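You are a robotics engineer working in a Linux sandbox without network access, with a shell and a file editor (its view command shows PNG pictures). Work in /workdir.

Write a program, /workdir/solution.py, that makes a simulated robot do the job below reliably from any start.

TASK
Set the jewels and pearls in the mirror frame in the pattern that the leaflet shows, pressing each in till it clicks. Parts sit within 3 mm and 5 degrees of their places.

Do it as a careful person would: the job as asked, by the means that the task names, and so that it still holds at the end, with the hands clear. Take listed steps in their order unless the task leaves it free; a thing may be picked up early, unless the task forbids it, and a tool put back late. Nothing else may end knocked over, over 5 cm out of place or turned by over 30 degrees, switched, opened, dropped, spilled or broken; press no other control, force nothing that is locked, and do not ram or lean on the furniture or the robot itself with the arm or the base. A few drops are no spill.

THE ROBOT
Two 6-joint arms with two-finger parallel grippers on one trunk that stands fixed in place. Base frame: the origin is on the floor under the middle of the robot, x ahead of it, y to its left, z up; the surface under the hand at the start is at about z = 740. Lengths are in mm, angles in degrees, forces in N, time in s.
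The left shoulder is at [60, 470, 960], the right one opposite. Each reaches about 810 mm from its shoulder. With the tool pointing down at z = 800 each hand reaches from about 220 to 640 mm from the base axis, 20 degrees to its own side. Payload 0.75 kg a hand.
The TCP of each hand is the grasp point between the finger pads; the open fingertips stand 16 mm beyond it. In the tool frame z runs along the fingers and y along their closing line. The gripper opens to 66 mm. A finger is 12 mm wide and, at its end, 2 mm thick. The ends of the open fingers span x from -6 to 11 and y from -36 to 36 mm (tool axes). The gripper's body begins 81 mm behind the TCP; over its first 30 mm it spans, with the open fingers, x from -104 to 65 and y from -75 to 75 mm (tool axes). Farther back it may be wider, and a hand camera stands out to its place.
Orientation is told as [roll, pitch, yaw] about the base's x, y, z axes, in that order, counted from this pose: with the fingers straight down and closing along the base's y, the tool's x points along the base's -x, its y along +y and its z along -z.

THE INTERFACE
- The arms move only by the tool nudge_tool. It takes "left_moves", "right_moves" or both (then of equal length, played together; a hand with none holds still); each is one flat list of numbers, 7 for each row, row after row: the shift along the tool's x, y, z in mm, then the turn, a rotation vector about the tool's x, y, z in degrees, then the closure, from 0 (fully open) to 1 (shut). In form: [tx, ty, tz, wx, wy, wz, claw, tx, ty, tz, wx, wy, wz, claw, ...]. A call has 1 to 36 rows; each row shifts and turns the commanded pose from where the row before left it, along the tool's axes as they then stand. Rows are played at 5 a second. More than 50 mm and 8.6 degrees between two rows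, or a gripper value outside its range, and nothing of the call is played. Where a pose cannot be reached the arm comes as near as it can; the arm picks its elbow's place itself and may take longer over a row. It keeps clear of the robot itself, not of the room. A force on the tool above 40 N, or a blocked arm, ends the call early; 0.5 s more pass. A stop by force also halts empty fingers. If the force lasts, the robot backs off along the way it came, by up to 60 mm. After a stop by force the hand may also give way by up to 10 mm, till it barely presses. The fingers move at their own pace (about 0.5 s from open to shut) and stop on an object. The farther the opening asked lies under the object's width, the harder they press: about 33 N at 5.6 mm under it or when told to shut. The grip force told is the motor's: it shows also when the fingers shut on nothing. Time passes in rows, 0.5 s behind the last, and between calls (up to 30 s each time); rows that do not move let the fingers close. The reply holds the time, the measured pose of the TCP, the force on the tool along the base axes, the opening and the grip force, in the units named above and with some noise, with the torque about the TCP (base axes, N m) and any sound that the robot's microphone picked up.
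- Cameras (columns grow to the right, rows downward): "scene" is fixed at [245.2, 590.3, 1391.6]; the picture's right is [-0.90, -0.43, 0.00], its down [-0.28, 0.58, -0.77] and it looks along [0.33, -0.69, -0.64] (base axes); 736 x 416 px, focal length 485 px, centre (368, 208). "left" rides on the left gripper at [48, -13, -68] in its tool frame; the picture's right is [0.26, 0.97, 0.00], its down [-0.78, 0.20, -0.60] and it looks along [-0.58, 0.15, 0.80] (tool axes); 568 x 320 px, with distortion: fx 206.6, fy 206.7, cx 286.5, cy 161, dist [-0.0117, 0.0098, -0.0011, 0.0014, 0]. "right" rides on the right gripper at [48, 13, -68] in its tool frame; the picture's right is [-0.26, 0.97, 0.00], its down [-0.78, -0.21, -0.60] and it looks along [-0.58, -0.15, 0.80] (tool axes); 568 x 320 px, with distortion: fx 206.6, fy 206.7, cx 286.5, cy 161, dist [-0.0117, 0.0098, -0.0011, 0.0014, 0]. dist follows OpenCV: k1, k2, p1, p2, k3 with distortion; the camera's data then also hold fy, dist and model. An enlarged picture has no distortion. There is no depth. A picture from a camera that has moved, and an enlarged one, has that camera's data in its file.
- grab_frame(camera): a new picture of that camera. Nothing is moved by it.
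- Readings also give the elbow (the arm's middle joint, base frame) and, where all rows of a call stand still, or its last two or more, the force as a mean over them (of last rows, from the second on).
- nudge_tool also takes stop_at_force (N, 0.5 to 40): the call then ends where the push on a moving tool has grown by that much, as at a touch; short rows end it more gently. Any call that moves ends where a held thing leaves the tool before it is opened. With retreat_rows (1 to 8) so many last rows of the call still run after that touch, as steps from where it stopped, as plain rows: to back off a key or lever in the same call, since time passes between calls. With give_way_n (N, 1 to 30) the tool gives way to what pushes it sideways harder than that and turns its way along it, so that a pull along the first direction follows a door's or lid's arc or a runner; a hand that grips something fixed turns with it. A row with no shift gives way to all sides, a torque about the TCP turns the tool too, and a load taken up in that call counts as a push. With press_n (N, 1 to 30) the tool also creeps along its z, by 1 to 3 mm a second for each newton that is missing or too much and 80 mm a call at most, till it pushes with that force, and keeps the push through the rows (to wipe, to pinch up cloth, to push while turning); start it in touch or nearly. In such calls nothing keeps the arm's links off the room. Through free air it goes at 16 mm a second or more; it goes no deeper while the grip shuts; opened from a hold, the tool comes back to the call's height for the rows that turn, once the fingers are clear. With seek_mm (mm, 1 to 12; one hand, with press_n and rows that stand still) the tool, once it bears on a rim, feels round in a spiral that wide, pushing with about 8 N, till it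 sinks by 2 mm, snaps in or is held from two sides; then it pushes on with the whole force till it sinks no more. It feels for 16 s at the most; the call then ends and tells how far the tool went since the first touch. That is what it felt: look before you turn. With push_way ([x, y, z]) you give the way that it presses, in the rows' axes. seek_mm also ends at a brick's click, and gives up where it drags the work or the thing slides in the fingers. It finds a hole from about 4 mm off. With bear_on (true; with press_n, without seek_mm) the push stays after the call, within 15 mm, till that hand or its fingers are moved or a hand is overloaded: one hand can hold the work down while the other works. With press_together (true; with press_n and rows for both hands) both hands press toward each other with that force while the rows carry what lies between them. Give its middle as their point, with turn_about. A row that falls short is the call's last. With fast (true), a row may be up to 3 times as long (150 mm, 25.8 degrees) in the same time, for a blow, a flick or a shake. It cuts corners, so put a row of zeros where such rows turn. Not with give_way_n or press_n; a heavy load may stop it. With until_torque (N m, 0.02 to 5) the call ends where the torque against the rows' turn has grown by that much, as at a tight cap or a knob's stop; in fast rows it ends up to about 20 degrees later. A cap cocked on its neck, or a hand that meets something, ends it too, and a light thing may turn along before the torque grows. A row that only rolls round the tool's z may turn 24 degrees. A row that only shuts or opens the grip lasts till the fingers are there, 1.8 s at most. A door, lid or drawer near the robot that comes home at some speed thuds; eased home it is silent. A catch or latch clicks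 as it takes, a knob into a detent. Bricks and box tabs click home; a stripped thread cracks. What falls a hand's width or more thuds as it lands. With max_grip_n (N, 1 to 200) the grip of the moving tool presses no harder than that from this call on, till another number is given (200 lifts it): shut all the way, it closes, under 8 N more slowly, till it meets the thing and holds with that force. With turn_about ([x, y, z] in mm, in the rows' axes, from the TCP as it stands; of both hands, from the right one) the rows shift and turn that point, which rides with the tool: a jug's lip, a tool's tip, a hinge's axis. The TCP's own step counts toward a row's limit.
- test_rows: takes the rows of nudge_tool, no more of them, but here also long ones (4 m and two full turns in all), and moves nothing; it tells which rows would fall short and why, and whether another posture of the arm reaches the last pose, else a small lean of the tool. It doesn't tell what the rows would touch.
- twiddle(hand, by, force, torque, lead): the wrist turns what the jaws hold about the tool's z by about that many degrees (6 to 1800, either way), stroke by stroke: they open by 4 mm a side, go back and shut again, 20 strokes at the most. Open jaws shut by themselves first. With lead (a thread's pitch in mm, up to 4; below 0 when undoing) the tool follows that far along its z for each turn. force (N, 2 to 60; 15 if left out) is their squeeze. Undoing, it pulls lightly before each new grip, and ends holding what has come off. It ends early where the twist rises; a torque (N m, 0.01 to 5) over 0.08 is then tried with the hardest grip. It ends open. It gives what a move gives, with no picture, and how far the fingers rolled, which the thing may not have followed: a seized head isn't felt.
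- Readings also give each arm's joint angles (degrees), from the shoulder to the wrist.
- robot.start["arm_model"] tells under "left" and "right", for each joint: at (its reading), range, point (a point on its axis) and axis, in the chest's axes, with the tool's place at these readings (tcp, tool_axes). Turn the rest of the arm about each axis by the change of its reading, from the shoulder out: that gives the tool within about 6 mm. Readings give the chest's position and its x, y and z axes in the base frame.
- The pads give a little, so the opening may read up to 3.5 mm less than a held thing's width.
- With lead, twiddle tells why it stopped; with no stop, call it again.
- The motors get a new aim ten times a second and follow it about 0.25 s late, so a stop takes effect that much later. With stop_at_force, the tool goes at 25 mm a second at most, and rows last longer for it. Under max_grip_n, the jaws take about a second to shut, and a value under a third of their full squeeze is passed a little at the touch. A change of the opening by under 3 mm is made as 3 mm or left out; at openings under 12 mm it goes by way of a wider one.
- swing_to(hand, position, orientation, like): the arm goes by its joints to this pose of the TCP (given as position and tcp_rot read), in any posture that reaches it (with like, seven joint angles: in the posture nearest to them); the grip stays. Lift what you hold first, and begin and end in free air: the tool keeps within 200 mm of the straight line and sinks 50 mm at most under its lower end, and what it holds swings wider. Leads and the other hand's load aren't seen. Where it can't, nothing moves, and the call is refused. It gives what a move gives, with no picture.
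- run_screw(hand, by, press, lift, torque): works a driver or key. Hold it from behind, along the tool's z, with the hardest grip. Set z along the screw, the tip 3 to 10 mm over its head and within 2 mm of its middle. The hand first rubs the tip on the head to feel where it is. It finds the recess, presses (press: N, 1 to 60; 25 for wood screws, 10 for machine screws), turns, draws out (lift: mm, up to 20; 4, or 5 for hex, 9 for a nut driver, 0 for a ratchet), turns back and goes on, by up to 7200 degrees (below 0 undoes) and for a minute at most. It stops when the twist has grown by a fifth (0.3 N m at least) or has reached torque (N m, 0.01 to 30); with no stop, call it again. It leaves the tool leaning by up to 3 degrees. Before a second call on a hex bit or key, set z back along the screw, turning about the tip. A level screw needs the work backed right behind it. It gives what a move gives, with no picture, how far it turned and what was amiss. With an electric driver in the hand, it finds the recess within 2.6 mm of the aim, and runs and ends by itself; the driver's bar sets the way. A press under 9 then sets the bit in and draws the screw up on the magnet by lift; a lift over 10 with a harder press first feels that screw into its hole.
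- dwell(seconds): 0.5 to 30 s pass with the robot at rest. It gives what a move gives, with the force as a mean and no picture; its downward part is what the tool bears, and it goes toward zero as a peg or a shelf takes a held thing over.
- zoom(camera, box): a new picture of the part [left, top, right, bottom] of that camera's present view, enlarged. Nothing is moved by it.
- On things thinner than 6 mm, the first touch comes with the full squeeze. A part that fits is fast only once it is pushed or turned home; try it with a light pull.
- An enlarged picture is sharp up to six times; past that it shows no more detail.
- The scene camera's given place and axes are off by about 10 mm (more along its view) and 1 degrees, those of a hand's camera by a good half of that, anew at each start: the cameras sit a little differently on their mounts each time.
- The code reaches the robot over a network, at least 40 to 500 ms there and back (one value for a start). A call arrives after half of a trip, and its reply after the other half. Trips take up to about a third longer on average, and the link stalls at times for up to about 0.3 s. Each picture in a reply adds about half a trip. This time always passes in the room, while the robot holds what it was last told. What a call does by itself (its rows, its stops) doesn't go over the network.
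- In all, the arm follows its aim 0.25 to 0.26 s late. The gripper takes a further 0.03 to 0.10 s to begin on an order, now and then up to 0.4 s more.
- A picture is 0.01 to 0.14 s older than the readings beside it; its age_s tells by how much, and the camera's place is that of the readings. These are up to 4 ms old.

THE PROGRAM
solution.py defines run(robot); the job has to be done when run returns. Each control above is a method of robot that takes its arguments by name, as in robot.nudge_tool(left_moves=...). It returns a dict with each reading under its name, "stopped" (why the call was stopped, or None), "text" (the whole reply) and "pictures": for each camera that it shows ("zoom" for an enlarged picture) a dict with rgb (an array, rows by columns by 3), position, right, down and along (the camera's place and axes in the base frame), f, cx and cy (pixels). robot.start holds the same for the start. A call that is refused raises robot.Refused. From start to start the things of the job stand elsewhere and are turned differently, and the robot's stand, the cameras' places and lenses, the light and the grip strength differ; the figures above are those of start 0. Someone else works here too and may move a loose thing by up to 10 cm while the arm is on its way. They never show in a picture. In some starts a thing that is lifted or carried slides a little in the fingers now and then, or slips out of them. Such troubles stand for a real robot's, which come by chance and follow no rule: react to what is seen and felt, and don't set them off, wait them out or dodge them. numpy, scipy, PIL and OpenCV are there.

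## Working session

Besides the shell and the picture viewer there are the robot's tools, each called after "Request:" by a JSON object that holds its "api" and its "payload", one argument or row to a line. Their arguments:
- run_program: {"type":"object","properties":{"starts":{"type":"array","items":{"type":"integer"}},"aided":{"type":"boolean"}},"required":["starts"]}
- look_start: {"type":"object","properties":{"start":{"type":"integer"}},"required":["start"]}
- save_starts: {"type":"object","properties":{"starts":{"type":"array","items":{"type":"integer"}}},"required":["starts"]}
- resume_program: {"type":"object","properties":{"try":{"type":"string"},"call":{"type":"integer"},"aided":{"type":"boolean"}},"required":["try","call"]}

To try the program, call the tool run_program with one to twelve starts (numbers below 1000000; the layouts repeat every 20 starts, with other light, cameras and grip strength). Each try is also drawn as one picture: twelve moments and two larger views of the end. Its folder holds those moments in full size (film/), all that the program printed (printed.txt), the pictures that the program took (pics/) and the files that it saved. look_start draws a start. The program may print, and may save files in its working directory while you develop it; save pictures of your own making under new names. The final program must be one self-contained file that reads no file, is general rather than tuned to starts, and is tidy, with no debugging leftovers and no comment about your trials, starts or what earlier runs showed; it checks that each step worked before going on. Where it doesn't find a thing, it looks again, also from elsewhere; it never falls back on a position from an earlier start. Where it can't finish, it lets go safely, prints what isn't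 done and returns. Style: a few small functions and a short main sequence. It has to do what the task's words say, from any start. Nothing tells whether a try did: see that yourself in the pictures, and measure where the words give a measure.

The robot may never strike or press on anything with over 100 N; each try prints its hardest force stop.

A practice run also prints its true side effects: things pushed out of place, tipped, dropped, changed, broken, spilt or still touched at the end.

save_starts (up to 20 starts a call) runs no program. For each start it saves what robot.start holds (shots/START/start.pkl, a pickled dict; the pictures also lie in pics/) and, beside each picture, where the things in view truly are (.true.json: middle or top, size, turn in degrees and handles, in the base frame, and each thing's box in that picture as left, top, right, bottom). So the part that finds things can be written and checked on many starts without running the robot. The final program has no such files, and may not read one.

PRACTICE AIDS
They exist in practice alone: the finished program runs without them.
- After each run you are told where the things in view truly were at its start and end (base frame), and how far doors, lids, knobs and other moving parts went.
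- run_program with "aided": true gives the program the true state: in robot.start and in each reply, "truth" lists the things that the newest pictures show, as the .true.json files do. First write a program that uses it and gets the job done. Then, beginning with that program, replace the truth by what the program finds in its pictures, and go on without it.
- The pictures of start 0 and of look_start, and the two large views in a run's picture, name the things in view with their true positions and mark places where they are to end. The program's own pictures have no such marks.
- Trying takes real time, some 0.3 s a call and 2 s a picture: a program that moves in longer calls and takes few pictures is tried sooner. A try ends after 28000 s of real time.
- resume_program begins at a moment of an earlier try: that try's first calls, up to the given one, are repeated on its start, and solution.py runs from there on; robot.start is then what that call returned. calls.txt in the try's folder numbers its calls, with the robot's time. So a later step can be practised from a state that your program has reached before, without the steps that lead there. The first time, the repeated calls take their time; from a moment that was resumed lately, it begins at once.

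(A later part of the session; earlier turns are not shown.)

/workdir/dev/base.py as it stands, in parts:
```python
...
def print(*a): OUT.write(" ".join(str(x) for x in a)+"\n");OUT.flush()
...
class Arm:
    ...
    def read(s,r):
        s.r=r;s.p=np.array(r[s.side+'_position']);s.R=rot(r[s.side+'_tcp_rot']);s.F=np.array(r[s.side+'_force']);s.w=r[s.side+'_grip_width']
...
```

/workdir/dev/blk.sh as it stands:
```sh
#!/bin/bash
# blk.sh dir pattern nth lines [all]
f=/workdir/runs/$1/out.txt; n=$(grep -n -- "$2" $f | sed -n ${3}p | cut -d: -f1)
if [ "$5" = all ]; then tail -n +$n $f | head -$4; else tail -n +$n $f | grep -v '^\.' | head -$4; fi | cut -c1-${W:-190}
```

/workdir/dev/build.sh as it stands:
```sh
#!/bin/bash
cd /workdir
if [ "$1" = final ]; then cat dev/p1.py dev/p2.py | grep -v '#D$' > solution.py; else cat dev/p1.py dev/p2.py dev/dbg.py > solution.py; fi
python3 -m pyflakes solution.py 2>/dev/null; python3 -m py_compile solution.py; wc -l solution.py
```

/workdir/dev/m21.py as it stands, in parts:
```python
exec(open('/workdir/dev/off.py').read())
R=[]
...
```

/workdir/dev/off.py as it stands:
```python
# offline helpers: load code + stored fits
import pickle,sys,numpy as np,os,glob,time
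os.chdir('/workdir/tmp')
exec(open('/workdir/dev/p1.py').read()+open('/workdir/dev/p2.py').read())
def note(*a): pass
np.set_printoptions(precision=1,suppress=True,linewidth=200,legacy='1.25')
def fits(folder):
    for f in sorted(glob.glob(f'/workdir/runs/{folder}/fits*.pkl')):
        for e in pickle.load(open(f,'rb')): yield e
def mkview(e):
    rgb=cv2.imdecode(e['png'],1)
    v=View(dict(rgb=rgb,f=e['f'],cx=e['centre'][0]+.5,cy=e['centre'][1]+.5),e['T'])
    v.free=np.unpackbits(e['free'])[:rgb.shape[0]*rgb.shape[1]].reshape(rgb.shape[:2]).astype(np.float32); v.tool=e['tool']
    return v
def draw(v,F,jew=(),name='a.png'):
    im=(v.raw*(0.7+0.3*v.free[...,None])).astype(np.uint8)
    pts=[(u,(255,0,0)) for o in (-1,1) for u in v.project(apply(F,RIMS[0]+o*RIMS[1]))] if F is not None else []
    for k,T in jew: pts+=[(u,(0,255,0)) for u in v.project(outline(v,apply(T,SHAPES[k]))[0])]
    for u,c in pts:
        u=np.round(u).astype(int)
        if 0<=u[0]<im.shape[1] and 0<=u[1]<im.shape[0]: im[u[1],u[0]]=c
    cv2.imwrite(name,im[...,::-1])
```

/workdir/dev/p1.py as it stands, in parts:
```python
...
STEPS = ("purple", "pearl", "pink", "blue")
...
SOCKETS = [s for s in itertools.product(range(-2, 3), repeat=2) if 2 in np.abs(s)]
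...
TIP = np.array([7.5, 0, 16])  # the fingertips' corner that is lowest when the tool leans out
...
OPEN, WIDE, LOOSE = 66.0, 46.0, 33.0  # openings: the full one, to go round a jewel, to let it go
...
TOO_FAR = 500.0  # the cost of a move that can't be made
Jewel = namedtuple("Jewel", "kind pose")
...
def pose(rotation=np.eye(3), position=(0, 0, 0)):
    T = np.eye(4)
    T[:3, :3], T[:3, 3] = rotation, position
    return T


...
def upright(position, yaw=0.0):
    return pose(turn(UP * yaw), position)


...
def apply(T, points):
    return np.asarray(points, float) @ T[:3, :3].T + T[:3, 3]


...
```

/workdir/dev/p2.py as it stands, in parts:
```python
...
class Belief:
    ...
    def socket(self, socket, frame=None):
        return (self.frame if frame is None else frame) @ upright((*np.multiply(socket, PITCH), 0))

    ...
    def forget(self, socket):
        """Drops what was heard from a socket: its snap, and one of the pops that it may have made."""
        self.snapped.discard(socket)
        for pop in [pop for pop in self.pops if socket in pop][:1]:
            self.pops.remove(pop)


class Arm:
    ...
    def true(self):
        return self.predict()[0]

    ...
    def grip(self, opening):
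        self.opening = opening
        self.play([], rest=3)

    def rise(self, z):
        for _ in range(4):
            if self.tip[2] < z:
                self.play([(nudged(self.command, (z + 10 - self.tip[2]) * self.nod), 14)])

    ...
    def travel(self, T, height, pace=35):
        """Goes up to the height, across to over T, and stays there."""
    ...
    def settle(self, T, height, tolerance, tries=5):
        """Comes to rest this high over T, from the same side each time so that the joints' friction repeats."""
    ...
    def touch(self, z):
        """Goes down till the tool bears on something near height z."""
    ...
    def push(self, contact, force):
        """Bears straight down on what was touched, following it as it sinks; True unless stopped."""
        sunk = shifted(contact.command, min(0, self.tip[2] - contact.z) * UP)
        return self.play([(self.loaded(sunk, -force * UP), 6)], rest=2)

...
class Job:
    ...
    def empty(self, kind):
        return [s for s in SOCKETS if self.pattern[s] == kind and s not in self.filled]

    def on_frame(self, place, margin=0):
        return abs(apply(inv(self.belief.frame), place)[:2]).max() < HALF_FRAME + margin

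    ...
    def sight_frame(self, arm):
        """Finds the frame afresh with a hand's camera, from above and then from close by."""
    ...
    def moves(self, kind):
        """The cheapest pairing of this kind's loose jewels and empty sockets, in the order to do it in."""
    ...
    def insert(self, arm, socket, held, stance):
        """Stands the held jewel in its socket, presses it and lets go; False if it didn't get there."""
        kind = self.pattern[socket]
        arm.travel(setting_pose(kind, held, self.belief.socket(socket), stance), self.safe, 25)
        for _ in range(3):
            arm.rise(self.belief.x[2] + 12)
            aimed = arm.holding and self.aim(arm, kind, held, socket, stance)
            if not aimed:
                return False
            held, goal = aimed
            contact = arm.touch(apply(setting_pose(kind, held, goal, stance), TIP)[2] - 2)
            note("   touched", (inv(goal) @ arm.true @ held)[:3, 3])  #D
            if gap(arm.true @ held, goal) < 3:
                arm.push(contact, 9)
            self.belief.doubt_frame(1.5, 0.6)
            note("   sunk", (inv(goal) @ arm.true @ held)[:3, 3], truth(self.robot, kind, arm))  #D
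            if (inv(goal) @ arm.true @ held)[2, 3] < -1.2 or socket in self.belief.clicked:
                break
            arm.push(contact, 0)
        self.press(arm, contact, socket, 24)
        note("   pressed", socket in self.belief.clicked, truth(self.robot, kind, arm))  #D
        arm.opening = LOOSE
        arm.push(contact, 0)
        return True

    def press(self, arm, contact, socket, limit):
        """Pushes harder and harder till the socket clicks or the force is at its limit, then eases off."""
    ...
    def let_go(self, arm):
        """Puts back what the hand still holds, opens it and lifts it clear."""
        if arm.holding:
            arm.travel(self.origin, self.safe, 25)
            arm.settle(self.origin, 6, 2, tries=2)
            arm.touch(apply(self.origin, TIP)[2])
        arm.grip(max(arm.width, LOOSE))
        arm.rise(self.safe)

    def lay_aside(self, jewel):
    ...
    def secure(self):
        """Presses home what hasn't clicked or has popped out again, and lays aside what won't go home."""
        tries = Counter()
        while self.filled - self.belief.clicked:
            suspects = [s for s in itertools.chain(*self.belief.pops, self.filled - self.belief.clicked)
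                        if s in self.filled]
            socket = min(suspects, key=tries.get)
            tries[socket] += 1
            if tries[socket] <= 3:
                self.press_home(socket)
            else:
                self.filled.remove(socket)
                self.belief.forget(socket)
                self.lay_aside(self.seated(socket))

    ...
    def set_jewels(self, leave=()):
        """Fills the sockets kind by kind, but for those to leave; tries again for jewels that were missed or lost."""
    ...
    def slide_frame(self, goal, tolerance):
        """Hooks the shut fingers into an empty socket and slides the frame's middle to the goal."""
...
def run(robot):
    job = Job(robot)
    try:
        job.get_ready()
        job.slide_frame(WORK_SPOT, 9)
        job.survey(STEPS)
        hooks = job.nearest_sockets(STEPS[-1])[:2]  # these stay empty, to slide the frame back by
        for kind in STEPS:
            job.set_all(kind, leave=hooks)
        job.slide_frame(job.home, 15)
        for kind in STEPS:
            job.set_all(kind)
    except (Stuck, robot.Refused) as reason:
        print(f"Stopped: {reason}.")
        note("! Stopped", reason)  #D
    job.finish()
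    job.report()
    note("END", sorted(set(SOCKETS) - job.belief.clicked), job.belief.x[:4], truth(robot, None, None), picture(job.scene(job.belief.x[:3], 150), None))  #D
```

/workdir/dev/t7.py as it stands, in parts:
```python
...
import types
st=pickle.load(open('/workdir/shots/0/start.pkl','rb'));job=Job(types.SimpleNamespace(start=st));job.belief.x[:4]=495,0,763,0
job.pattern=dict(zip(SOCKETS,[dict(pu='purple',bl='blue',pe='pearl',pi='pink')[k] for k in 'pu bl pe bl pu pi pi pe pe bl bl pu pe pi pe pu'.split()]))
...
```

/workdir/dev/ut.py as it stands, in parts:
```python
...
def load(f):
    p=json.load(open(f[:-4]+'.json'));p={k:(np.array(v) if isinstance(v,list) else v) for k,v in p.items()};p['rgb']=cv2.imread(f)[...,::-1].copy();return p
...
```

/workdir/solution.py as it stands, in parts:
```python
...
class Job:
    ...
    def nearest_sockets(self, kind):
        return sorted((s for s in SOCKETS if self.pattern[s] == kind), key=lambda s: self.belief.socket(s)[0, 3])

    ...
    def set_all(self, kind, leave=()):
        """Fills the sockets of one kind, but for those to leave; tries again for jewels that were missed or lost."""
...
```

```bash
cd /workdir && python3 - <<'E'
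s=open('dev/p2.py').read()
def rep(a,b,n=1):
    global s
    assert s.count(a)==n,(a,s.count(a))
    s=s.replace(a,b)
rep("socket = min(suspects, key=tries.get)","socket = min(suspects, key=lambda s: tries[s])")
rep('''        arm.opening = LOOSE
        arm.push(contact, 0)
        return True
''','''        arm.opening = LOOSE
        arm.push(contact, 0)
        arm.rise(self.safe)
        return True
''')
rep('''        kind = self.pattern[socket]
        arm.travel(setting_pose''','''        kind = self.pattern[socket]
        self.belief.forget(socket)
        arm.travel(setting_pose''')
rep('''        """Puts back what the hand still holds, opens it and lifts it clear."""
        if arm.holding:
            arm.travel(self.origin, self.safe, 25)
            arm.settle(self.origin, 6, 2, tries=2)
            arm.touch(apply(self.origin, TIP)[2])
        arm.grip(max(arm.width, LOOSE))
        arm.rise(self.safe)
''','''        """Puts down what the hand still holds, opens it and lifts it clear; True if there was something."""
        if arm.holding:
            arm.travel(self.origin, self.safe, 25)
            arm.settle(self.origin, 6, 2, tries=2)
            arm.touch(apply(self.origin, TIP)[2])
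        held = arm.holding
        arm.grip(max(arm.width, LOOSE))
        arm.rise(self.safe)
        return held
''')
rep('''            arm.opening = LOOSE
            self.sight_frame(arm)
''','''            arm.opening = LOOSE
            self.sight_frame(arm)
            self.secure()
''')
rep('''        hooks = job.nearest_sockets(STEPS[-1])[:2]  # these stay empty, to slide the frame back by
        for kind in STEPS:
            job.set_all(kind, leave=hooks)
        job.slide_frame(job.home, 15)
        for kind in STEPS:
            job.set_all(kind)
''','''        hooks = sorted(job.empty(STEPS[-1]), key=lambda socket: job.belief.socket(socket)[0, 3])[:2]
        job.set_jewels(leave=hooks)  # the nearest two stay empty, to slide the frame back by
        job.slide_frame(job.home, 15)
        job.set_jewels()
''')
open('dev/p2.py','w').write(s)
E
dev/build.sh; ls shots | head -30; ls shots/0; python3 -c "
import json;d=json.load(open('shots/0/pics/000_scene.true.json'));print(str(d)[:1500])"; grep -h 'spot' runs/018_start130/out.txt | head -3 | cut -c1-500
```

```text
1368 solution.py
0
1
10
11
12
13
14
15
16
17
18
19
2
3
4
5
6
7
8
9
pics
start.pkl
{'time_s': 0.0, 'things': [{'name': 'square purple jewel', 'centre': [485.0, 215.0, 758.0], 'size': [23.0, 23.0, 19.0], 'yaw': -90.0, 'tilt': 0, 'foot_top_z': [749.0, 768.0], 'box': [305, 329, 326, 351]}, {'name': 'dome pearl', 'centre': [615.0, -235.0, 759.0], 'size': [24.0, 24.0, 21.0], 'yaw': -90.0, 'tilt': 0, 'foot_top_z': [749.0, 770.0], 'box': [360, 158, 371, 170]}, {'name': 'round pink jewel', 'centre': [485.0, 275.0, 758.0], 'size': [24.0, 24.0, 19.0], 'yaw': -90.0, 'tilt': 0, 'foot_top_z': [749.0, 768.0], 'box': [286, 363, 303, 383]}, {'name': 'dome pearl', 'centre': [615.0, 275.0, 759.0], 'size': [24.0,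 24.0, 21.0], 'yaw': -90.0, 'tilt': 0, 'foot_top_z': [749.0, 770.0], 'box': [210, 329, 228, 348]}, {'name': 'square purple jewel', 'centre': [550.0, 155.0, 758.0], 'size': [23.0, 23.0, 19.0], 'yaw': -90.0, 'tilt': 0, 'foot_top_z': [749.0, 768.0], 'box': [289, 288, 309, 307]}, {'name': 'round blue jewel', 'centre': [550.0, -175.0, 758.0], 'size': [24.0, 24.0, 19.0], 'yaw': -90.0, 'tilt': 0, 'foot_top_z': [749.0, 768.0], 'box': [375, 180, 387, 193]}, {'name': 'round blue jewel', 'centre': [485.0, 155.0, 758.0], 'size': [24.0, 24.0, 19.0], 'yaw': -90.0, 'tilt': 0, 'foot_top_z': [749.0, 768.0], 'box': [327, 302, 342, 320]}, {'name': 'dome pearl', 'centre': [550.0, 275.0, 759.0], 'size': [24.0, 24.0, 21.0], 'yaw': -90.0, 'tilt': 0, 'foot_top_z': [749.0, 770.0], 'box': [247, 345, 265, 365]}, {'name': 'dome pearl', 'centre': [550.0, 215.0, 759.0], 'size': [24.0, 24.0, 21.0],
   spot 14 [('pu', 483, 226), ('pu', 547, 164), ('pu', 612, -289), ('pu', 613, 224), ('pe', 549, 227), ('pe', 549, 288), ('pe', 613, -228), ('pe', 614, 166), ('pi', 482, 284), ('pi', 546, -290), ('bl', 481, -228), ('bl', 482, 164), ('bl', 547, -229), ('bl', 547, -169)] d014
   spot 15 [('pu', 483, 226), ('pu', 547, 164), ('pu', 613, 224), ('pe', 548, 227), ('pe', 549, 287), ('pe', 614, 166), ('pe', 614, 288), ('pi', 482, 284), ('bl', 482, 164)] d015
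   spot 16 [('pu', 612, -289), ('pe', 613, -228), ('pi', 481, -290), ('pi', 546, -290), ('bl', 481, -229), ('bl', 547, -229), ('bl', 546, -169)] d016
```

```bash
cd /workdir && cat > dev/m22.py <<'E'
exec(open('/workdir/dev/off.py').read())
import json
class R: start=pickle.load(open('/workdir/shots/0/start.pkl','rb'))
job=Job(R); job.belief.x[:4]=[489,2,763,0]
top=['purple','pearl','pink','pearl','purple']; bot=['purple','blue','pearl','blue','purple']
for k,j in enumerate(range(2,-3,-1)): job.pattern[(2,j)]=top[k]; job.pattern[(-2,j)]=bot[k]
for i,k in ((1,'blue'),(0,'pearl'),(-1,'pink')): job.pattern[(i,2)]=job.pattern[(i,-2)]=k
T=json.load(open('/workdir/shots/0/pics/000_scene.true.json'))['things']
for t in T:
    if not any(k in t['name'] for k in STEPS): print(t['name'],t['centre'],t['size'])
J=[Jewel(k,upright((*t['centre'][:2],749))) for t in T for k in STEPS if k in t['name']]
print([(j.kind,*j.pose[:2,3]) for j in J],len(J))
rng=np.random.default_rng(0); bad=[];n=0
def run(J,kind):
    job.loose=[j for j in J if STEPS.index(j.kind)>=STEPS.index(kind)]; job.filled={s for s in SOCKETS if STEPS.index(job.pattern[s])<STEPS.index(kind)}
    return job.moves(kind)
for k in STEPS: print(k,[(m.socket,m.arm.side[0],tuple(m.jewel.pose[:2,3]),round(m.cost)) for m in run(J,k)])
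t0=time.time()
while time.time()-t0<400:
    i=rng.integers(len(J)); a=rng.uniform(0,2*np.pi); r=rng.uniform(30,100)
    p=J[i].pose[:3,3]+r*np.array([np.cos(a),np.sin(a),0])
    if not 404<p[0]<720 or job.on_frame(p,15) or any(norm(p-j.pose[:3,3])<30 for k,j in enumerate(J) if k!=i): continue
    K=list(J); K[i]=Jewel(J[i].kind,upright(p,rng.uniform(-20,20))); n+=1
    m=run(K,J[i].kind); w=max(m,key=lambda m:m.cost)
    if w.cost>70: bad.append(w.cost); print(J[i].kind,J[i].pose[:2,3],'->',p[:2],w.socket,w.jewel.pose[:2,3],round(w.cost))
print(n,len(bad),sum(b==TOO_FAR for b in bad))
E
python3 dev/m22.py | tail -60
```

```text
pearl [550. 275.] -> [585.3 246. ] (0, -2) [585.3 246. ] 77
pink [485. 275.] -> [439.6 241.1] (2, 0) [ 485. -295.] 78
pearl [ 615. -235.] -> [ 667.6 -170.3] (0, -2) [615. 155.] 76
pearl [615. 275.] -> [562.4 329. ] (0, -2) [550. 215.] 77
pearl [ 615. -235.] -> [ 643.4 -276.9] (0, -2) [615. 155.] 76
pink [485. 275.] -> [523.2 306.5] (2, 0) [ 485. -295.] 78
pearl [615. 275.] -> [552.6 347.7] (0, -2) [550. 215.] 77
pearl [615. 275.] -> [669.9 255.9] (0, -2) [669.9 255.9] 76
pink [ 485. -295.] -> [ 453.4 -290.6] (2, 0) [ 453.4 -290.6] 78
pearl [550. 215.] -> [499.5 243. ] (0, -2) [615. 155.] 76
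pearl [ 615. -235.] -> [ 615.2 -182.2] (0, -2) [615. 155.] 76
pearl [ 615. -235.] -> [ 646.9 -172.7] (0, -2) [615. 155.] 76
pearl [550. 215.] -> [519.  233.3] (0, -2) [615. 155.] 76
pink [ 550. -295.] -> [ 517.2 -259.4] (2, 0) [ 485. -295.] 78
pearl [550. 275.] -> [637. 321.] (0, -2) [615. 155.] 76
pink [ 550. -295.] -> [ 517.9 -293.4] (2, 0) [ 485. -295.] 78
pearl [615. 155.] -> [663.   94.2] (2, -1) [663.   94.2] 500
pearl [550. 275.] -> [563.3 305.4] (0, -2) [615. 155.] 76
pearl [ 615. -235.] -> [ 593.6 -213.3] (0, -2) [615. 155.] 76
pearl [615. 155.] -> [633.6 116.8] (0, -2) [633.6 116.8] 75
pearl [615. 155.] -> [519.6 137.3] (0, -2) [550. 275.] 77
pink [ 550. -295.] -> [ 547.9 -345.7] (2, 0) [ 485. -295.] 78
pearl [550. 275.] -> [568.6 328.4] (0, -2) [615. 155.] 76
purple [615. 215.] -> [700.7 236.5] (-2, -2) [700.7 236.5] 72
pearl [550. 275.] -> [498.6 314.6] (0, -2) [615. 155.] 76
pearl [615. 155.] -> [615.9 117. ] (0, -2) [615.9 117. ] 75
pearl [ 615. -235.] -> [ 597.2 -175.3] (0, -2) [615. 155.] 76
pink [ 550. -295.] -> [ 514.4 -385.6] (2, 0) [ 485. -295.] 78
pearl [ 615. -235.] -> [ 586.1 -225. ] (0, -2) [615. 155.] 76
pearl [ 615. -235.] -> [ 587.1 -199.3] (0, -2) [615. 155.] 76
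pink [485. 275.] -> [465.2 243.6] (2, 0) [ 485. -295.] 78
pearl [ 615. -235.] -> [ 649.6 -182.8] (0, -2) [615. 155.] 76
pearl [615. 275.] -> [587.5 308.2] (0, -2) [550. 215.] 77
pearl [ 615. -235.] -> [ 694.9 -206.7] (0, -2) [615. 155.] 76
pearl [550. 275.] -> [645.7 295.5] (0, -2) [645.7 295.5] 77
pink [ 485. -295.] -> [ 528.1 -319.4] (2, 0) [ 528.1 -319.4] 78
pink [ 485. -295.] -> [ 469.  -386.1] (2, 0) [ 550. -295.] 78
pink [485. 275.] -> [546.9 345.7] (2, 0) [ 485. -295.] 78
pearl [615. 155.] -> [700.5 204.6] (0, -2) [700.5 204.6] 78
pearl [615. 275.] -> [591.6 297.9] (0, -2) [591.6 297.9] 77
pink [485. 275.] -> [468.9 365.3] (2, 0) [ 485. -295.] 78
pearl [ 615. -235.] -> [ 656.4 -236.4] (0, -2) [615. 155.] 76
pearl [550. 275.] -> [568.5 331.3] (0, -2) [615. 155.] 76
pearl [550. 275.] -> [522.9 299.6] (0, -2) [615. 155.] 76
pink [485. 275.] -> [453.9 274. ] (2, 0) [ 485. -295.] 78
pink [ 550. -295.] -> [ 577.2 -266.4] (2, 0) [ 577.2 -266.4] 78
pearl [615. 275.] -> [670.5 286. ] (0, -2) [615. 155.] 76
pink [485. 275.] -> [427.4 294.1] (2, 0) [ 485. -295.] 78
pink [485. 275.] -> [521.8 225.4] (2, 0) [ 485. -295.] 78
pearl [615. 155.] -> [581.4 167.3] (0, -2) [581.4 167.3] 76
pearl [615. 275.] -> [562.8 244.6] (0, -2) [562.8 244.6] 82
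pearl [550. 275.] -> [521.6 179.9] (0, -2) [521.6 179.9] 77
pearl [ 615. -235.] -> [ 592.8 -326.3] (0, -2) [615. 155.] 76
pearl [550. 275.] -> [645.9 297.1] (0, -2) [645.9 297.1] 77
pearl [615. 155.] -> [595.4 123.9] (0, -2) [595.4 123.9] 76
pearl [550. 275.] -> [475.3 339.4] (0, -2) [615. 155.] 76
pink [485. 275.] -> [412.2 293.3] (2, 0) [ 485. -295.] 78
pearl [ 615. -235.] -> [ 676.1 -244.2] (0, -2) [615. 155.] 76
pearl [615. 275.] -> [590.9 240.5] (0, -2) [590.9 240.5] 77
414 229 10
```

```bash
cd /workdir && sed -i 's/if w.cost>70: bad.append(w.cost); print(.*$/if w.cost>95: bad.append(w.cost); print(J[i].kind,J[i].pose[:2,3],"->",p[:2],w.socket,w.jewel.pose[:2,3],round(w.cost),"alone",[round(min(job.stances(a,K[i].pose,WIDE,K[i].kind in SQUARE)).cost,0) for a in job.arms])/' dev/m22.py && python3 dev/m22.py | cut -c1-600 | tail -40
```

```text
[('purple', 485.0, 215.0), ('pearl', 615.0, -235.0), ('pink', 485.0, 275.0), ('pearl', 615.0, 275.0), ('purple', 550.0, 155.0), ('blue', 550.0, -175.0), ('blue', 485.0, 155.0), ('pearl', 550.0, 275.0), ('pearl', 550.0, 215.0), ('pink', 550.0, -295.0), ('pink', 485.0, -295.0), ('purple', 615.0, -295.0), ('blue', 550.0, -235.0), ('pearl', 615.0, 155.0), ('blue', 485.0, -235.0), ('purple', 615.0, 215.0)] 16
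purple [((-2, -2), 'l', (550.0, 155.0), 47), ((2, -2), 'r', (615.0, -295.0), 47), ((2, 2), 'l', (615.0, 215.0), 42), ((-2, 2), 'l', (485.0, 215.0), 4)]
pearl [((0, -2), 'l', (615.0, 155.0), 76), ((2, -1), 'r', (615.0, -235.0), 50), ((2, 1), 'l', (615.0, 275.0), 46), ((-2, 0), 'l', (550.0, 215.0), 2), ((0, 2), 'l', (550.0, 275.0), 0)]
pink [((2, 0), 'r', (485.0, -295.0), 78), ((-1, 2), 'l', (485.0, 275.0), 0), ((-1, -2), 'r', (550.0, -295.0), 0)]
blue [((-2, 1), 'r', (550.0, -235.0), 17), ((1, -2), 'r', (485.0, -235.0), 13), ((1, 2), 'l', (485.0, 155.0), 10), ((-2, -1), 'r', (550.0, -175.0), 0)]
purple [615. 215.] -> [669.6 188.1] (2, -2) [669.6 188.1] 500 alone [inf, inf]
purple [615. 215.] -> [711.3 203.6] (2, -2) [711.3 203.6] 500 alone [inf, inf]
purple [615. 215.] -> [678.4 155.6] (2, -2) [678.4 155.6] 500 alone [inf, inf]
pearl [615. 155.] -> [657.7  66. ] (2, -1) [657.7  66. ] 500 alone [inf, inf]
pearl [615. 155.] -> [694.9 162.3] (2, -1) [694.9 162.3] 500 alone [inf, inf]
pearl [615. 155.] -> [696.7 104.7] (2, -1) [696.7 104.7] 500 alone [inf, inf]
pearl [615. 155.] -> [696.9 110.6] (2, -1) [696.9 110.6] 500 alone [inf, inf]
purple [615. 215.] -> [686.8 158.9] (2, -2) [686.8 158.9] 500 alone [inf, inf]
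pearl [615. 155.] -> [697.5 118.4] (2, -1) [697.5 118.4] 500 alone [inf, inf]
pearl [615. 155.] -> [663.   94.2] (2, -1) [663.   94.2] 500 alone [inf, inf]
407 10 10
```

```bash
cd /workdir && cat > dev/m23.py <<'E'
import glob,re,sys,numpy as np
base=[('purp',485,215),('pear',615,-235),('pink',485,275),('pear',615,275),('purp',550,155),('blue',550,-175),('blue',485,155),('pear',550,275),('pear',550,215),('pink',550,-295),('pink',485,-295),('purp',615,-295),('blue',550,-235),('pear',615,155),('blue',485,-235),('purp',615,215)]
for run in sys.argv[1:]:
  for d in sorted(glob.glob(f'/workdir/runs/{run}_start*')):
    seen=set(); cur=None; takes=[]
    for l in open(d+'/out.txt'):
        if l.startswith('=====') and 'slide' not in l and 'aside' not in l: cur=l.strip()[6:]
        if l.startswith(('   jewel','LOST')):
            for k,x,y,z,yaw,t in re.findall(r'(\w+)\((-?\d+),(-?\d+),(\d+) y(-?\d+) t(\w+)\)',l):
                x,y,z=int(x),int(y),int(z)
                if z<=760 and k in('purp','pear','pink','blue') and not any(k==b[0] and np.hypot(x-b[1],y-b[2])<12 for b in base) and not any(k==s[0] and np.hypot(x-s[1],y-s[2])<12 for s in seen):
                    seen.add((k,x,y)); print(d.split('/')[-1],cur,'->',k,x,y,z,yaw,t)
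E
python3 dev/m23.py 011 013 015 016 018
```

```text
011_start1 right pink [ 489.6 -375.8] (-1, -2) -> pink 500 -366 758 -98 0
011_start4 left pearl [532.7 375.3] (-2, 0) -> pear 533 373 759 -84 0
011_start5 left purple [478.9 223.3] (-2, 2) -> purp 431 231 758 -90 0
013_start14 left purple [621.  209.9] (2, 2) -> purp 560 173 758 -93 0
013_start19 left purple [613.1 207.1] (-2, -2) -> purp 679 197 758 -82 0
015_start104 right pink [ 484.7 -295.5] (-1, -2) -> pink 422 -271 758 -76 0
015_start105 left purple [612.2 215.2] (2, 2) -> purp 681 206 758 -95 0
015_start106 left pearl [554.4 214.8] (-2, 0) -> pear 640 181 759 -90 0
015_start107 left blue [431.4 243.3] (1, 2) -> blue 428 234 758 -55 0
015_start109 right pearl [ 625.2 -296.1] (-2, 0) -> pear 619 -295 759 -159 0
016_start101 left purple [493.  207.6] (-2, 2) -> purp 425 267 758 -111 0
016_start116 right purple [ 621.1 -290.8] (2, -2) -> purp 559 -343 758 -86 0
016_start119 right blue [ 601.1 -217.3] (-2, 1) -> blue 607 -210 758 -72 0
018_start121 right blue [ 618.8 -298.7] (1, -2) -> blue 629 -288 758 -83 0
018_start123 right purple [ 620.  -286.8] (2, -2) -> purp 585 -367 758 -92 0
018_start129 left pink [494.9 272.8] (-1, 2) -> pink 473 186 758 -97 0
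018_start130 left purple [547.3 164. ] (-2, -2) -> purp 563 183 758 -93 0
018_start131 left pink [613.9 162.7] (2, 0) -> pink 613 156 758 -20 0
```

```bash
cd /workdir && cat > dev/m24.py <<'E'
import glob,re,sys,collections
S=collections.defaultdict(collections.Counter)
for run in sys.argv[1:]:
  for d in sorted(glob.glob(f'/workdir/runs/{run}_start*')):
    key=None
    for l in open(d+'/out.txt'):
        if l.startswith('====='):
            m=re.search(r'===== (\w)\w+ (\w+) .*(\(.*\))',l); key=(m.group(2),m.group(3),m.group(1)) if m and 'aside' not in l and 'slide' not in l else ('other','','')
        elif key:
            c=S[key]
            if l.startswith('take'): c['tilt']+=int(re.findall(r't(\d+)\)',l)[-1]); c['nt']+=1
            if l.startswith('   pressed home'): c['top']+=1; c['topok']+='True' in l
            elif l.startswith('   pressed'): c['n']+=1; c['ok']+='True' in l
            if 'passed its limit' in l: c['stop']+=1
            if 'heard: pop' in l: c['pop']+=1
for k,c in sorted(S.items()):
    if c['n']>=3 or c['pop']: print(*k,'tilt %.0f'%(c['tilt']/max(1,c['nt'])),'in hand %d/%d'%(c['ok'],c['n']),'top %d/%d'%(c['topok'],c['top']),'stops',c['stop'],'pops',c['pop'])
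T=sum(S.values(),collections.Counter()); print({k:T[k] for k in ('n','ok','top','topok','stop','pop')})
E
python3 dev/m24.py 013 015 016 018; python3 dev/m21.py 018
```

```text
blue (-2, -1) r tilt 2 in hand 41/42 top 1/3 stops 0 pops 0
blue (-2, 1) l tilt 11 in hand 0/5 top 1/14 stops 4 pops 0
blue (-2, 1) r tilt 17 in hand 41/42 top 0/3 stops 0 pops 0
blue (1, -2) r tilt 10 in hand 42/43 top 1/1 stops 0 pops 0
blue (1, 2) l tilt 6 in hand 42/43 top 1/3 stops 0 pops 0
other   tilt 24 in hand 0/0 top 0/0 stops 8 pops 1
pearl (-2, 0) l tilt 2 in hand 42/43 top 0/3 stops 0 pops 0
pearl (0, -2) l tilt 33 in hand 33/40 top 6/6 stops 1 pops 1
pearl (0, -2) r tilt 7 in hand 3/3 top 0/0 stops 0 pops 0
pearl (0, 2) l tilt 1 in hand 43/43 top 0/0 stops 0 pops 0
pearl (2, -1) l tilt 36 in hand 3/3 top 0/0 stops 0 pops 0
pearl (2, -1) r tilt 27 in hand 38/40 top 2/3 stops 2 pops 0
pearl (2, 1) l tilt 22 in hand 43/43 top 0/0 stops 0 pops 0
pink (-1, -2) r tilt 0 in hand 42/43 top 0/0 stops 0 pops 0
pink (-1, 2) l tilt 0 in hand 39/40 top 0/0 stops 0 pops 0
pink (-1, 2) r tilt 27 in hand 1/3 top 2/2 stops 0 pops 0
pink (2, 0) l tilt 30 in hand 0/4 top 4/6 stops 2 pops 0
pink (2, 0) r tilt 34 in hand 6/40 top 33/42 stops 16 pops 2
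purple (-2, -2) l tilt 25 in hand 36/43 top 7/7 stops 0 pops 0
purple (-2, 2) l tilt 0 in hand 44/44 top 0/0 stops 0 pops 0
purple (2, -2) r tilt 26 in hand 34/48 top 9/26 stops 18 pops 3
purple (2, 2) l tilt 20 in hand 43/44 top 1/1 stops 0 pops 0
{'n': 702, 'ok': 619, 'top': 120, 'topok': 68, 'stop': 51, 'pop': 7}
hand 400 12 21 tilt 1 Fr -0.2±4.4 Fl 0.4 Fz 14.1 M 0.15  moved out 0.2 side -0.0 z -0.9
hand 560 12 25 tilt 4 Fr 4.3±8.2 Fl 0.1 Fz 13.6 M 0.15  moved out -0.0 side 0.0 z -0.6
hand 610 12 49 tilt 19 Fr 3.3±7.3 Fl 0.4 Fz 14.8 M -0.17  moved out -0.4 side 0.0 z -1.3
hand 650 12 68 tilt 25 Fr 6.8±8.2 Fl 0.1 Fz 15.0 M -0.21  moved out -0.9 side -0.0 z -1.0
hand 650 18 19 tilt 26 Fr 11.8±9.2 Fl -0.6 Fz 21.7 M -0.28  moved out -1.1 side -0.1 z -1.8
hand 680 12 51 tilt 34 Fr 8.9±9.4 Fl 0.3 Fz 14.9 M -0.37  moved out -1.8 side 0.1 z -1.5
hand 680 18 29 tilt 33 Fr 14.2±11.4 Fl -0.0 Fz 21.5 M -0.44  moved out -4.0 side -0.2 z -3.6
top 650 12 5 tilt 27 Fr -2.1±11.4 Fl 0.1 Fz 15.2 M 0.01  moved out -2.8 side 0.2 z -7.6
top 650 18 12 tilt 25 Fr 2.4±11.8 Fl 0.3 Fz 25.8 M 0.11  moved out -5.8 side 0.7 z -8.1
top 680 12 4 tilt 32 Fr 1.0±4.5 Fl 0.5 Fz 14.4 M -0.12  moved out -2.5 side 0.0 z -1.6
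top 680 18 4 tilt 33 Fr 3.7±10.5 Fl -0.2 Fz 24.3 M -0.18  moved out -5.6 side -0.2 z -1.0
```

```bash
cd /workdir && grep -l '===== left blue.*(-2, 1)' runs/01[3-8]_start*/out.txt; for r in 013 015 016 018; do python3 dev/sum.py $r | grep -v ' slide \[' | grep -E '^##|\(2, -2\)|\(-2, 1\)' | grep -B1 -v '^##' | grep -v '^--' | sed 's/the readings are from after the stop//; s/stopped in row [0-9]* ([a-z]* hand): the force on the tool passed its limit at 40 N/STOP/g; s/[a-z(]* *hand): the force on the tool passed its limit at 40 N[^]]*/STOP/g' | cut -c1-260; done
```

```text
runs/013_start19/out.txt
runs/014_start2/out.txt
## 013_start12
  93s right purple [ 619.8 -297.2] (2, -2) F purp(568,-72,770 y-87 t1) HT
## 013_start13
  228s right purple [ 621.4 -292.2] (2, -2) F purp(562,-63,769 y-86 t0) [.push@292 rce on the tool passed its limit at 40 N (the readings are f] HF [.push@314 rce on the tool passed its limit at 40 N (the readings are f] HF [.push@339 rce on the tool passed it
  344s right purple [567.1 -77. ] (2, -2) [.rise@361 rce on the tool passed its limit at 40 N (the readings are f] [.rise@372 heard: pop] F purp(571,-56,771 y-84 t13) HF [.push@488 rce on the tool passed its limit at 40 N (the readings are f] HF [.push@512 rce
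  517s right purple [572.1 -70.2] (2, -2) [.rise@553 rce on the tool passed its limit at 40 N (the readings are f] [.travel@556 rce on the tool passed its limit at 40 N (the readings are f] [.rise@560 rce on the tool passed its limit at 40 N (the readings are 
## 013_start19
  212s right purple [ 610.7 -287.3] (2, -2) F purp(576,-61,770 y-88 t2) HT
  923s right blue [ 533.8 -188.2] (-2, 1) F blue(463,15,772 y-70 t11) HF HF HF
  1056s left blue [461.   10.3] (-2, 1) F blue(463,19,771 y-42 t14) HF HF HF
  1185s left blue [459.9  10.8] (-2, 1) F blue(462,21,771 y-40 t16) [.push@1261 ce on the tool passed its limit at 40 N (the readings are fr] HF [.push@1284 ce on the tool passed its limit at 40 N (the readings are fr] HF HF
  1312s left blue [459.3  11.7] (-2, 1) F blue(460,23,771 y-42 t19) HF [.push@1397 ce on the tool passed its limit at 40 N (the readings are fr] HF HF
  1430s left blue [458.5  12.6] (-2, 1) F blue(460,22,771 y-44 t14) HF [.push@1532 ce on the tool passed its limit at 40 N (the readings are fr] HF HF
  1559s left blue [457.5  14. ] (-2, 1) F blue(458,24,772 y-57 t5) HF HT
## 013_start21
  82s right purple [ 607.7 -303.9] (2, -2) [.push@121 rce on the tool passed its limit at 40 N (the readings are f] F purp(574,-58,769 y-86 t0) [.push@144 rce on the tool passed its limit at 40 N (the readings are f] HF [.push@166 rce on the tool passed its li
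  202s right purple [572.2 -69.9] (2, -2) [.rise@221 heard: pop stopped in row 1 (right ha] F purp(583,-49,771 y-84 t13) HF [.push@309 rce on the tool passed its limit at 40 N (the readings are f] HT
## 015_start101
  ! Stopped the hand's camera doesn't make out the frame ! END [(-2, -2), (-2, -1), (-2, 0), (-2, 1), (-2, 2), (-1, -2), (-1, 2), (0, -2), (0, 2), (1, -2), (1, 2), (2, -2), (2, -1), (2, 0), (2, 1), (2, 2)] [553.7 -25.6 757.4  -2.4]
## 015_start107
  174s right purple [ 617.9 -286.3] (2, -2) F purp(573,-78,770 y-88 t1) HT
## 015_start109
  183s right purple [ 623.6 -301.3] (2, -2) F purp(571,-61,770 y-81 t2) HT
## 016_start101
  86s right purple [ 617.1 -306.2] (2, -2) F purp(575,-56,769 y-87 t1) HT
## 016_start114
  120s right purple [ 618.5 -300.5] (2, -2) F purp(569,-68,772 y-85 t4) HF HF HF
## 016_start116
  236s right purple [ 621.1 -290.8] (2, -2) LOST
## 016_start119
  88s right purple [ 613.4 -296.6] (2, -2) [.push@146 rce on the tool passed its limit at 40 N (the readings are f] T
## 016_start120
  100s right purple [ 628.2 -310.8] (2, -2) F purp(566,-66,772 y-86 t7) HF HF HF
## 016_start121
  560s left purple [468.  188.7] (-2, 2) LOST ! Stopped not every purple jewel could be set ! END [(-2, -1), (-2, 0), (-2, 1), (-2, 2), (-1, -2), (-1, 2), (0, -2), (0, 2), (1, -2), (1, 2), (2, -2), (2, -1), (2, 0), (2, 1), (2, 2)] [547.6 -19.7 772.6   2.1]
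## 018_start121
  86s right purple [ 614.8 -313.1] (2, -2) F purp(575,-58,771 y-89 t2) HT
  784s right blue [ 549.  -248.2] (-2, 1) LOST
## 018_start123
  146s right purple [ 620.  -286.8] (2, -2) LOST
## 018_start131
  124s right purple [ 625.7 -286.4] (2, -2) F purp(569,-71,770 y-87 t2) HT
```

```bash
cd /workdir && for d in 013_start13 013_start21; do echo "## $d"; W=230 dev/blk.sh $d '===== right purple' 1 200 all | grep -A14 -m1 '^   touched' | cut -c1-230; done; grep -h -B1 -A1 'heard: thud' runs/01[3-8]_start*/out.txt | cut -c1-200; grep -l 'heard: thud' runs/01[3-8]_start*/out.txt
```

```text
## 013_start13
   touched [ 0.6  0.9 -1.6]
.push r 256 tip [566.6 -76.8 767.2] lag [ 7.9  7.1 18.   1.5 -2.   0.3] F [-5.3 -6.5  7.2] w 21.80
   sunk [-0.   0.4 -2. ] purp(563,-63,770 y-86 t1)
.push r 258 tip [566.6 -76.7 766.9] lag [14.7 11.2 31.   2.3 -3.6  0.6] F [-1.5 -3.4 13.4] w 21.80
.push r 259 tip [566.6 -76.7 766.8] lag [18.7 13.5 38.5  2.9 -4.4  0.8] F [ 6.9  4.9 15. ] w 21.80
.push r 261 tip [566.6 -76.6 765.8] lag [22.7 16.1 44.7  3.9 -5.   0.7] F [ 7.6  5.5 17.4] w 21.80 heard: snap
.push r 262 tip [566.5 -76.6 765.6] lag [26.6 18.9 52.5  4.4 -5.9  0.8] F [ 2.2 -0.9 22. ] w 21.80
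.push r 264 tip [566.5 -76.5 765.5] lag [30.8 21.5 59.6  4.9 -6.8  1. ] F [10.8  7.7 25.7] w 21.80
.push r 266 tip [566.2 -76.9 765.9] lag [ 5.5  5.9 14.9  1.5 -0.9 -0.3] F [-5.2 -5.8  8. ] w 21.80
   pressed False purp(562,-63,769 y-86 t0)
.push r 268 tip [566.2 -76.6 763.1] lag [-1.1  2.3 -1.6  0.3  0.6 -0.2] F [5.  4.8 0.5] w 33.00
.rise r 270 tip [570.8 -73.1 782.1] lag [ -5.1  -2.3 -21.9  -1.2   1.7  -0. ] F [ 0.2  0.1 -6. ] w 33.00
.rise r 271 tip [575.6 -68.9 803.5] lag [ -4.4  -1.9 -20.9  -1.    1.7  -0.2] F [ 5.8  5.5 -5.6] w 33.00
.travel r 272 tip [565.8 -75.4 798.4] lag [ 0.3  0.1  0.8  0.1  0.3 -0.4] F [-14.4 -11.3   0.8] w 33.00
.settle r 274 tip [567.  -75.2 790. ] lag [-1.4  1.   1.3  0.   0.2 -0.5] F [-8.5 -6.8  1.9] w 33.00
## 013_start21
   touched [ 0.2 -0.3 -3. ]
.push r 114 tip [573.6 -69.2 762.3] lag [ 8.1  8.4 20.9  1.6 -2.2  0.4] F [10.8  9.7  9.5] w 22.00
   sunk [ 0.2 -0.  -3.4] purp(575,-58,770 y-86 t1)
.push r 115 tip [573.6 -68.8 762.2] lag [15.3 13.2 35.3  2.7 -3.9  0.8] F [13.8 12.8 12.9] w 22.00
.push r 117 tip [573.4 -68.8 762.1] lag [19.3 16.1 43.2  3.3 -4.8  1. ] F [16.1 14.1 15.9] w 22.00
.push r 118 tip [572.7 -69.4 761.9] lag [23.  18.2 50.9  4.1 -5.4  0.9] F [ 2.8  0.  18.1] w 22.00
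.push r 120 tip [572.4 -69.2 760.8] lag [27.  21.1 57.4  4.8 -6.3  0.8] F [16.9 13.1 19.6] w 22.00 heard: snap
.push r 121 tip [572.1 -70.2 761.1] lag [31.2 23.2 66.4  5.3 -7.3  0.9] F [-6.4 -7.6 -0.2] w 22.00 stopped in row 4 (right hand): the force on the tool passed its limit at 40 N (the readings are from after the stop); the commanded
.push r 123 tip [572.5 -70.  760.6] lag [ 5.   6.4 16.7  1.7 -1.3 -0.2] F [ 7.1  8.3 11.3] w 22.00
   pressed False purp(574,-58,769 y-86 t0)
.push r 125 tip [573.1 -70.7 758.4] lag [-1.3  1.4  0.5  0.2  0.4  0.1] F [-8.8 -8.4  1.8] w 32.80
.rise r 126 tip [578.2 -66.3 778.7] lag [ -4.8  -2.6 -19.2  -1.1   1.5   0.2] F [-0.7 -0.5 -4.9] w 32.80
.rise r 127 tip [582.8 -61.9 797.8] lag [ -4.2  -1.9 -19.8  -1.    1.6   0.1] F [ 6.5  7.7 -5.8] w 32.80
.travel r 129 tip [569.  -66.  797.9] lag [-0.4  0.4  3.7  0.4 -0.2 -0. ] F [-15.1 -11.8   0.8] w 32.80
.settle r 131 tip [574.2 -68.8 784.9] lag [-0.8  0.8  3.1  0.   0.1 -0. ] F [-15.  -11.1   2. ] w 32.80
.rise r 316 tip [ 569.5 -234.4  804.1] lag [ -6.2   0.9 -13.7   0.1   2.1   0.2] F [ 2.2  0.4 -4.7] w 22.40
.run r 320 tip [404.   35.9 811.6] lag [ 1.2 -2.1  3.   0.1 -0.   0.1] F [-10.2 -14.8   1. ] w 33.30 heard: thud
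.rise r 322 tip [406.1  39.4 826. ] lag [ -1.2  -5.4 -15.8  -1.6   1.1   0.3] F [ 0.5  0.7 -4.9] w 66.00
runs/014_start0/out.txt
```

```bash
cd /workdir && for d in 018_start124 018_start127 018_start131; do echo "## $d"; W=230 dev/blk.sh $d '=====.*pink.*(2, 0)' 1 200 all | grep -B5 -A9 -m1 '^   touched' | cut -c1-170; done
```

```text
## 018_start124
   foot [0.7 0.5 3.1] [-0.2 -0.2] aside [-0.1  0.1  0.  -0.   0.1  0.1] grip height [-2.   1.4  6.6]
.touch r 581 tip [557.6   3.8 776. ] lag [-2.5  0.8  1.2 -0.   0.4 -0. ] F [-8.5 -7.4  2.9] w 22.50
.touch r 582 tip [557.    3.9 773.9] lag [-2.6  1.4  1.6  0.1  0.4 -0.1] F [-11.5 -10.4   1.9] w 22.50
.touch r 583 tip [557.1   4.  773.8] lag [-2.   1.9  4.   0.2  0.3 -0.1] F [-8.1 -7.4  4. ] w 22.50
.touch r 584 tip [558.3   4.7 772.7] lag [-0.3  2.9  5.5  0.6 -0.2 -0.1] F [-3.9 -3.7  3.5] w 22.50
   touched [ 1.7  1.5 -2.7]
.push r 586 tip [558.    4.6 771.6] lag [ 7.2 10.3 21.3  2.3 -1.8 -0.1] F [-0.7  0.   6.3] w 22.50
   sunk [ 1.4  1.4 -3.8] pink(560,8,770 y-22 t2)
.push r 588 tip [557.8   4.4 771.3] lag [13.8 16.8 37.9  3.9 -3.5 -0.1] F [15.7 16.2 11.7] w 22.50
.push r 589 tip [557.4   4.1 770.8] lag [17.5 20.3 46.6  4.6 -4.7  0.3] F [13.8 14.1 13.2] w 22.30
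.push r 590 tip [555.7   2.1 768.5] lag [19.9 22.6 53.5  5.2 -5.  -0.3] F [13.8 13.  17.1] w 22.30 heard: snap
.push r 593 tip [555.6   1.7 768.8] lag [ 2.7  5.6 17.8  1.2 -0.8  0.1] F [-8.1 -7.7 11. ] w 22.10
   pressed True pink(559,7,769 y-28 t3)
.push r 595 tip [558.6   3.4 769.6] lag [-0.7  0.9  2.1  0.3  0.1 -0.1] F [3.8 2.1 1.3] w 33.10
.rise r 596 tip [562.4   6.2 782.1] lag [ -4.7  -3.5 -24.3  -1.4   1.8  -0. ] F [ 3.5  3.2 -4.9] w 33.10
## 018_start127
.touch r 611 tip [556.5  16.9 773.1] lag [-2.6  3.1 -1.1 -0.1  0.4  0.2] F [-12.9 -12.5   2.6] w 22.50
.touch r 612 tip [556.5  16.9 773.1] lag [-2.1  3.6  1.4  0.   0.2  0.2] F [-6.6 -6.7  2.2] w 22.50
.touch r 613 tip [556.2  16.5 771. ] lag [-2.   3.7  1.8  0.1  0.1  0.2] F [-8.1 -9.2  3.6] w 22.50
.touch r 614 tip [557.2  17.4 769.6] lag [-0.5  5.   2.9  0.3 -0.   0.3] F [-9.6 -9.4  3. ] w 22.50
.touch r 614 tip [557.2  17.4 769.5] lag [-0.1  5.5  5.3  0.5 -0.1  0.4] F [0.3 2.2 3.5] w 22.50
   touched [ 1.8  0.9 -2.8]
.push r 616 tip [556.9  17.2 768.8] lag [ 7.3 12.6 20.7  2.3 -2.1  0.3] F [8.  7.7 6.6] w 22.50
   sunk [ 1.5  0.7 -3.5] pink(555,11,770 y-21 t1)
.push r 618 tip [556.5  16.7 768.7] lag [13.9 18.8 37.1  3.7 -3.6  0.5] F [ 8.5  8.9 10.7] w 22.50
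.push r 620 tip [556.2  16.6 768.6] lag [17.6 22.6 45.7  4.6 -4.6  0.6] F [ 6.2  5.7 14.2] w 22.50
.push r 621 tip [556.   16.2 768.6] lag [21.5 26.3 54.4  5.3 -5.4  0.7] F [ 6.   5.8 17.5] w 22.50
.push r 623 tip [555.5  15.6 768.4] lag [25.3 29.6 62.6  6.  -6.2  0.6] F [11.5 10.6 19.2] w 22.40
.push r 624 tip [554.2  13.9 766.3] lag [28.2 32.  69.   6.6 -6.8  0.6] F [18.9 17.  23.5] w 22.40 heard: snap
.push r 628 tip [554.7  14.6 765.6] lag [ 3.   8.1 16.   0.9 -0.8  0.6] F [-12.3 -11.6  10.8] w 22.40
   pressed True pink(555,9,769 y-23 t1)
## 018_start131
   foot [1.6 1.2 5.8] [-0.7 -0.3] aside [-0.2 -0.3  0.   0.   0.3 -0.2] grip height [-0.9  1.   9. ]
.touch r 730 tip [562.1  18.  780.4] lag [ 0.4  3.4  3.2  0.4 -0.1 -0.1] F [-6.2 -4.2  3. ] w 22.20
.touch r 731 tip [561.7  17.1 778.3] lag [0.6 3.  3.6 0.6 0.  0. ] F [-1.1  1.   3.5] w 22.20
.touch r 732 tip [560.4  15.5 772.6] lag [-0.5  1.9  0.6  0.2  0.3  0. ] F [-13.3 -11.3   2.4] w 22.20
.touch r 733 tip [561.4  16.2 773.2] lag [ 1.   3.1  3.6  0.5 -0.1 -0.1] F [1.8 3.4 2.3] w 22.20
   touched [ 1.8  0.6 -0.7]
.push r 735 tip [559.4  15.  772.4] lag [ 6.6  9.1 19.9  1.9 -1.8 -0.1] F [-6.7 -4.8 11.4] w 21.80
   sunk [-0.2 -0.5 -1.5] pink(557,8,773 y-29 t3)
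.push r 737 tip [559.3  14.6 772.5] lag [13.1 15.1 35.9  3.4 -3.4  0.3] F [ 5.2  5.9 15.2] w 21.80
.push r 739 tip [559.1  14.  772.5] lag [16.8 18.3 44.6  3.9 -4.   0. ] F [-2.9 -2.4 17.9] w 21.80
.push r 740 tip [559.1  13.6 772. ] lag [20.7 21.6 52.4  4.8 -4.9 -0. ] F [12.2 11.5 19.6] w 21.80
.push r 742 tip [557.9  12.6 769.5] lag [23.8 24.6 58.8  5.6 -5.6 -0.1] F [10.9 10.3 21.1] w 21.80
.push r 744 tip [556.8  11.1 767.6] lag [26.8 27.2 67.4  6.  -6.3 -0.1] F [11.5 10.3 25.4] w 21.80
.push r 747 tip [558.5  13.3 765.4] lag [ 3.6  5.5 13.7  0.9 -0.7 -0. ] F [-13.5 -12.3  10.5] w 21.80
   pressed False pink(558,8,772 y-31 t10)
```

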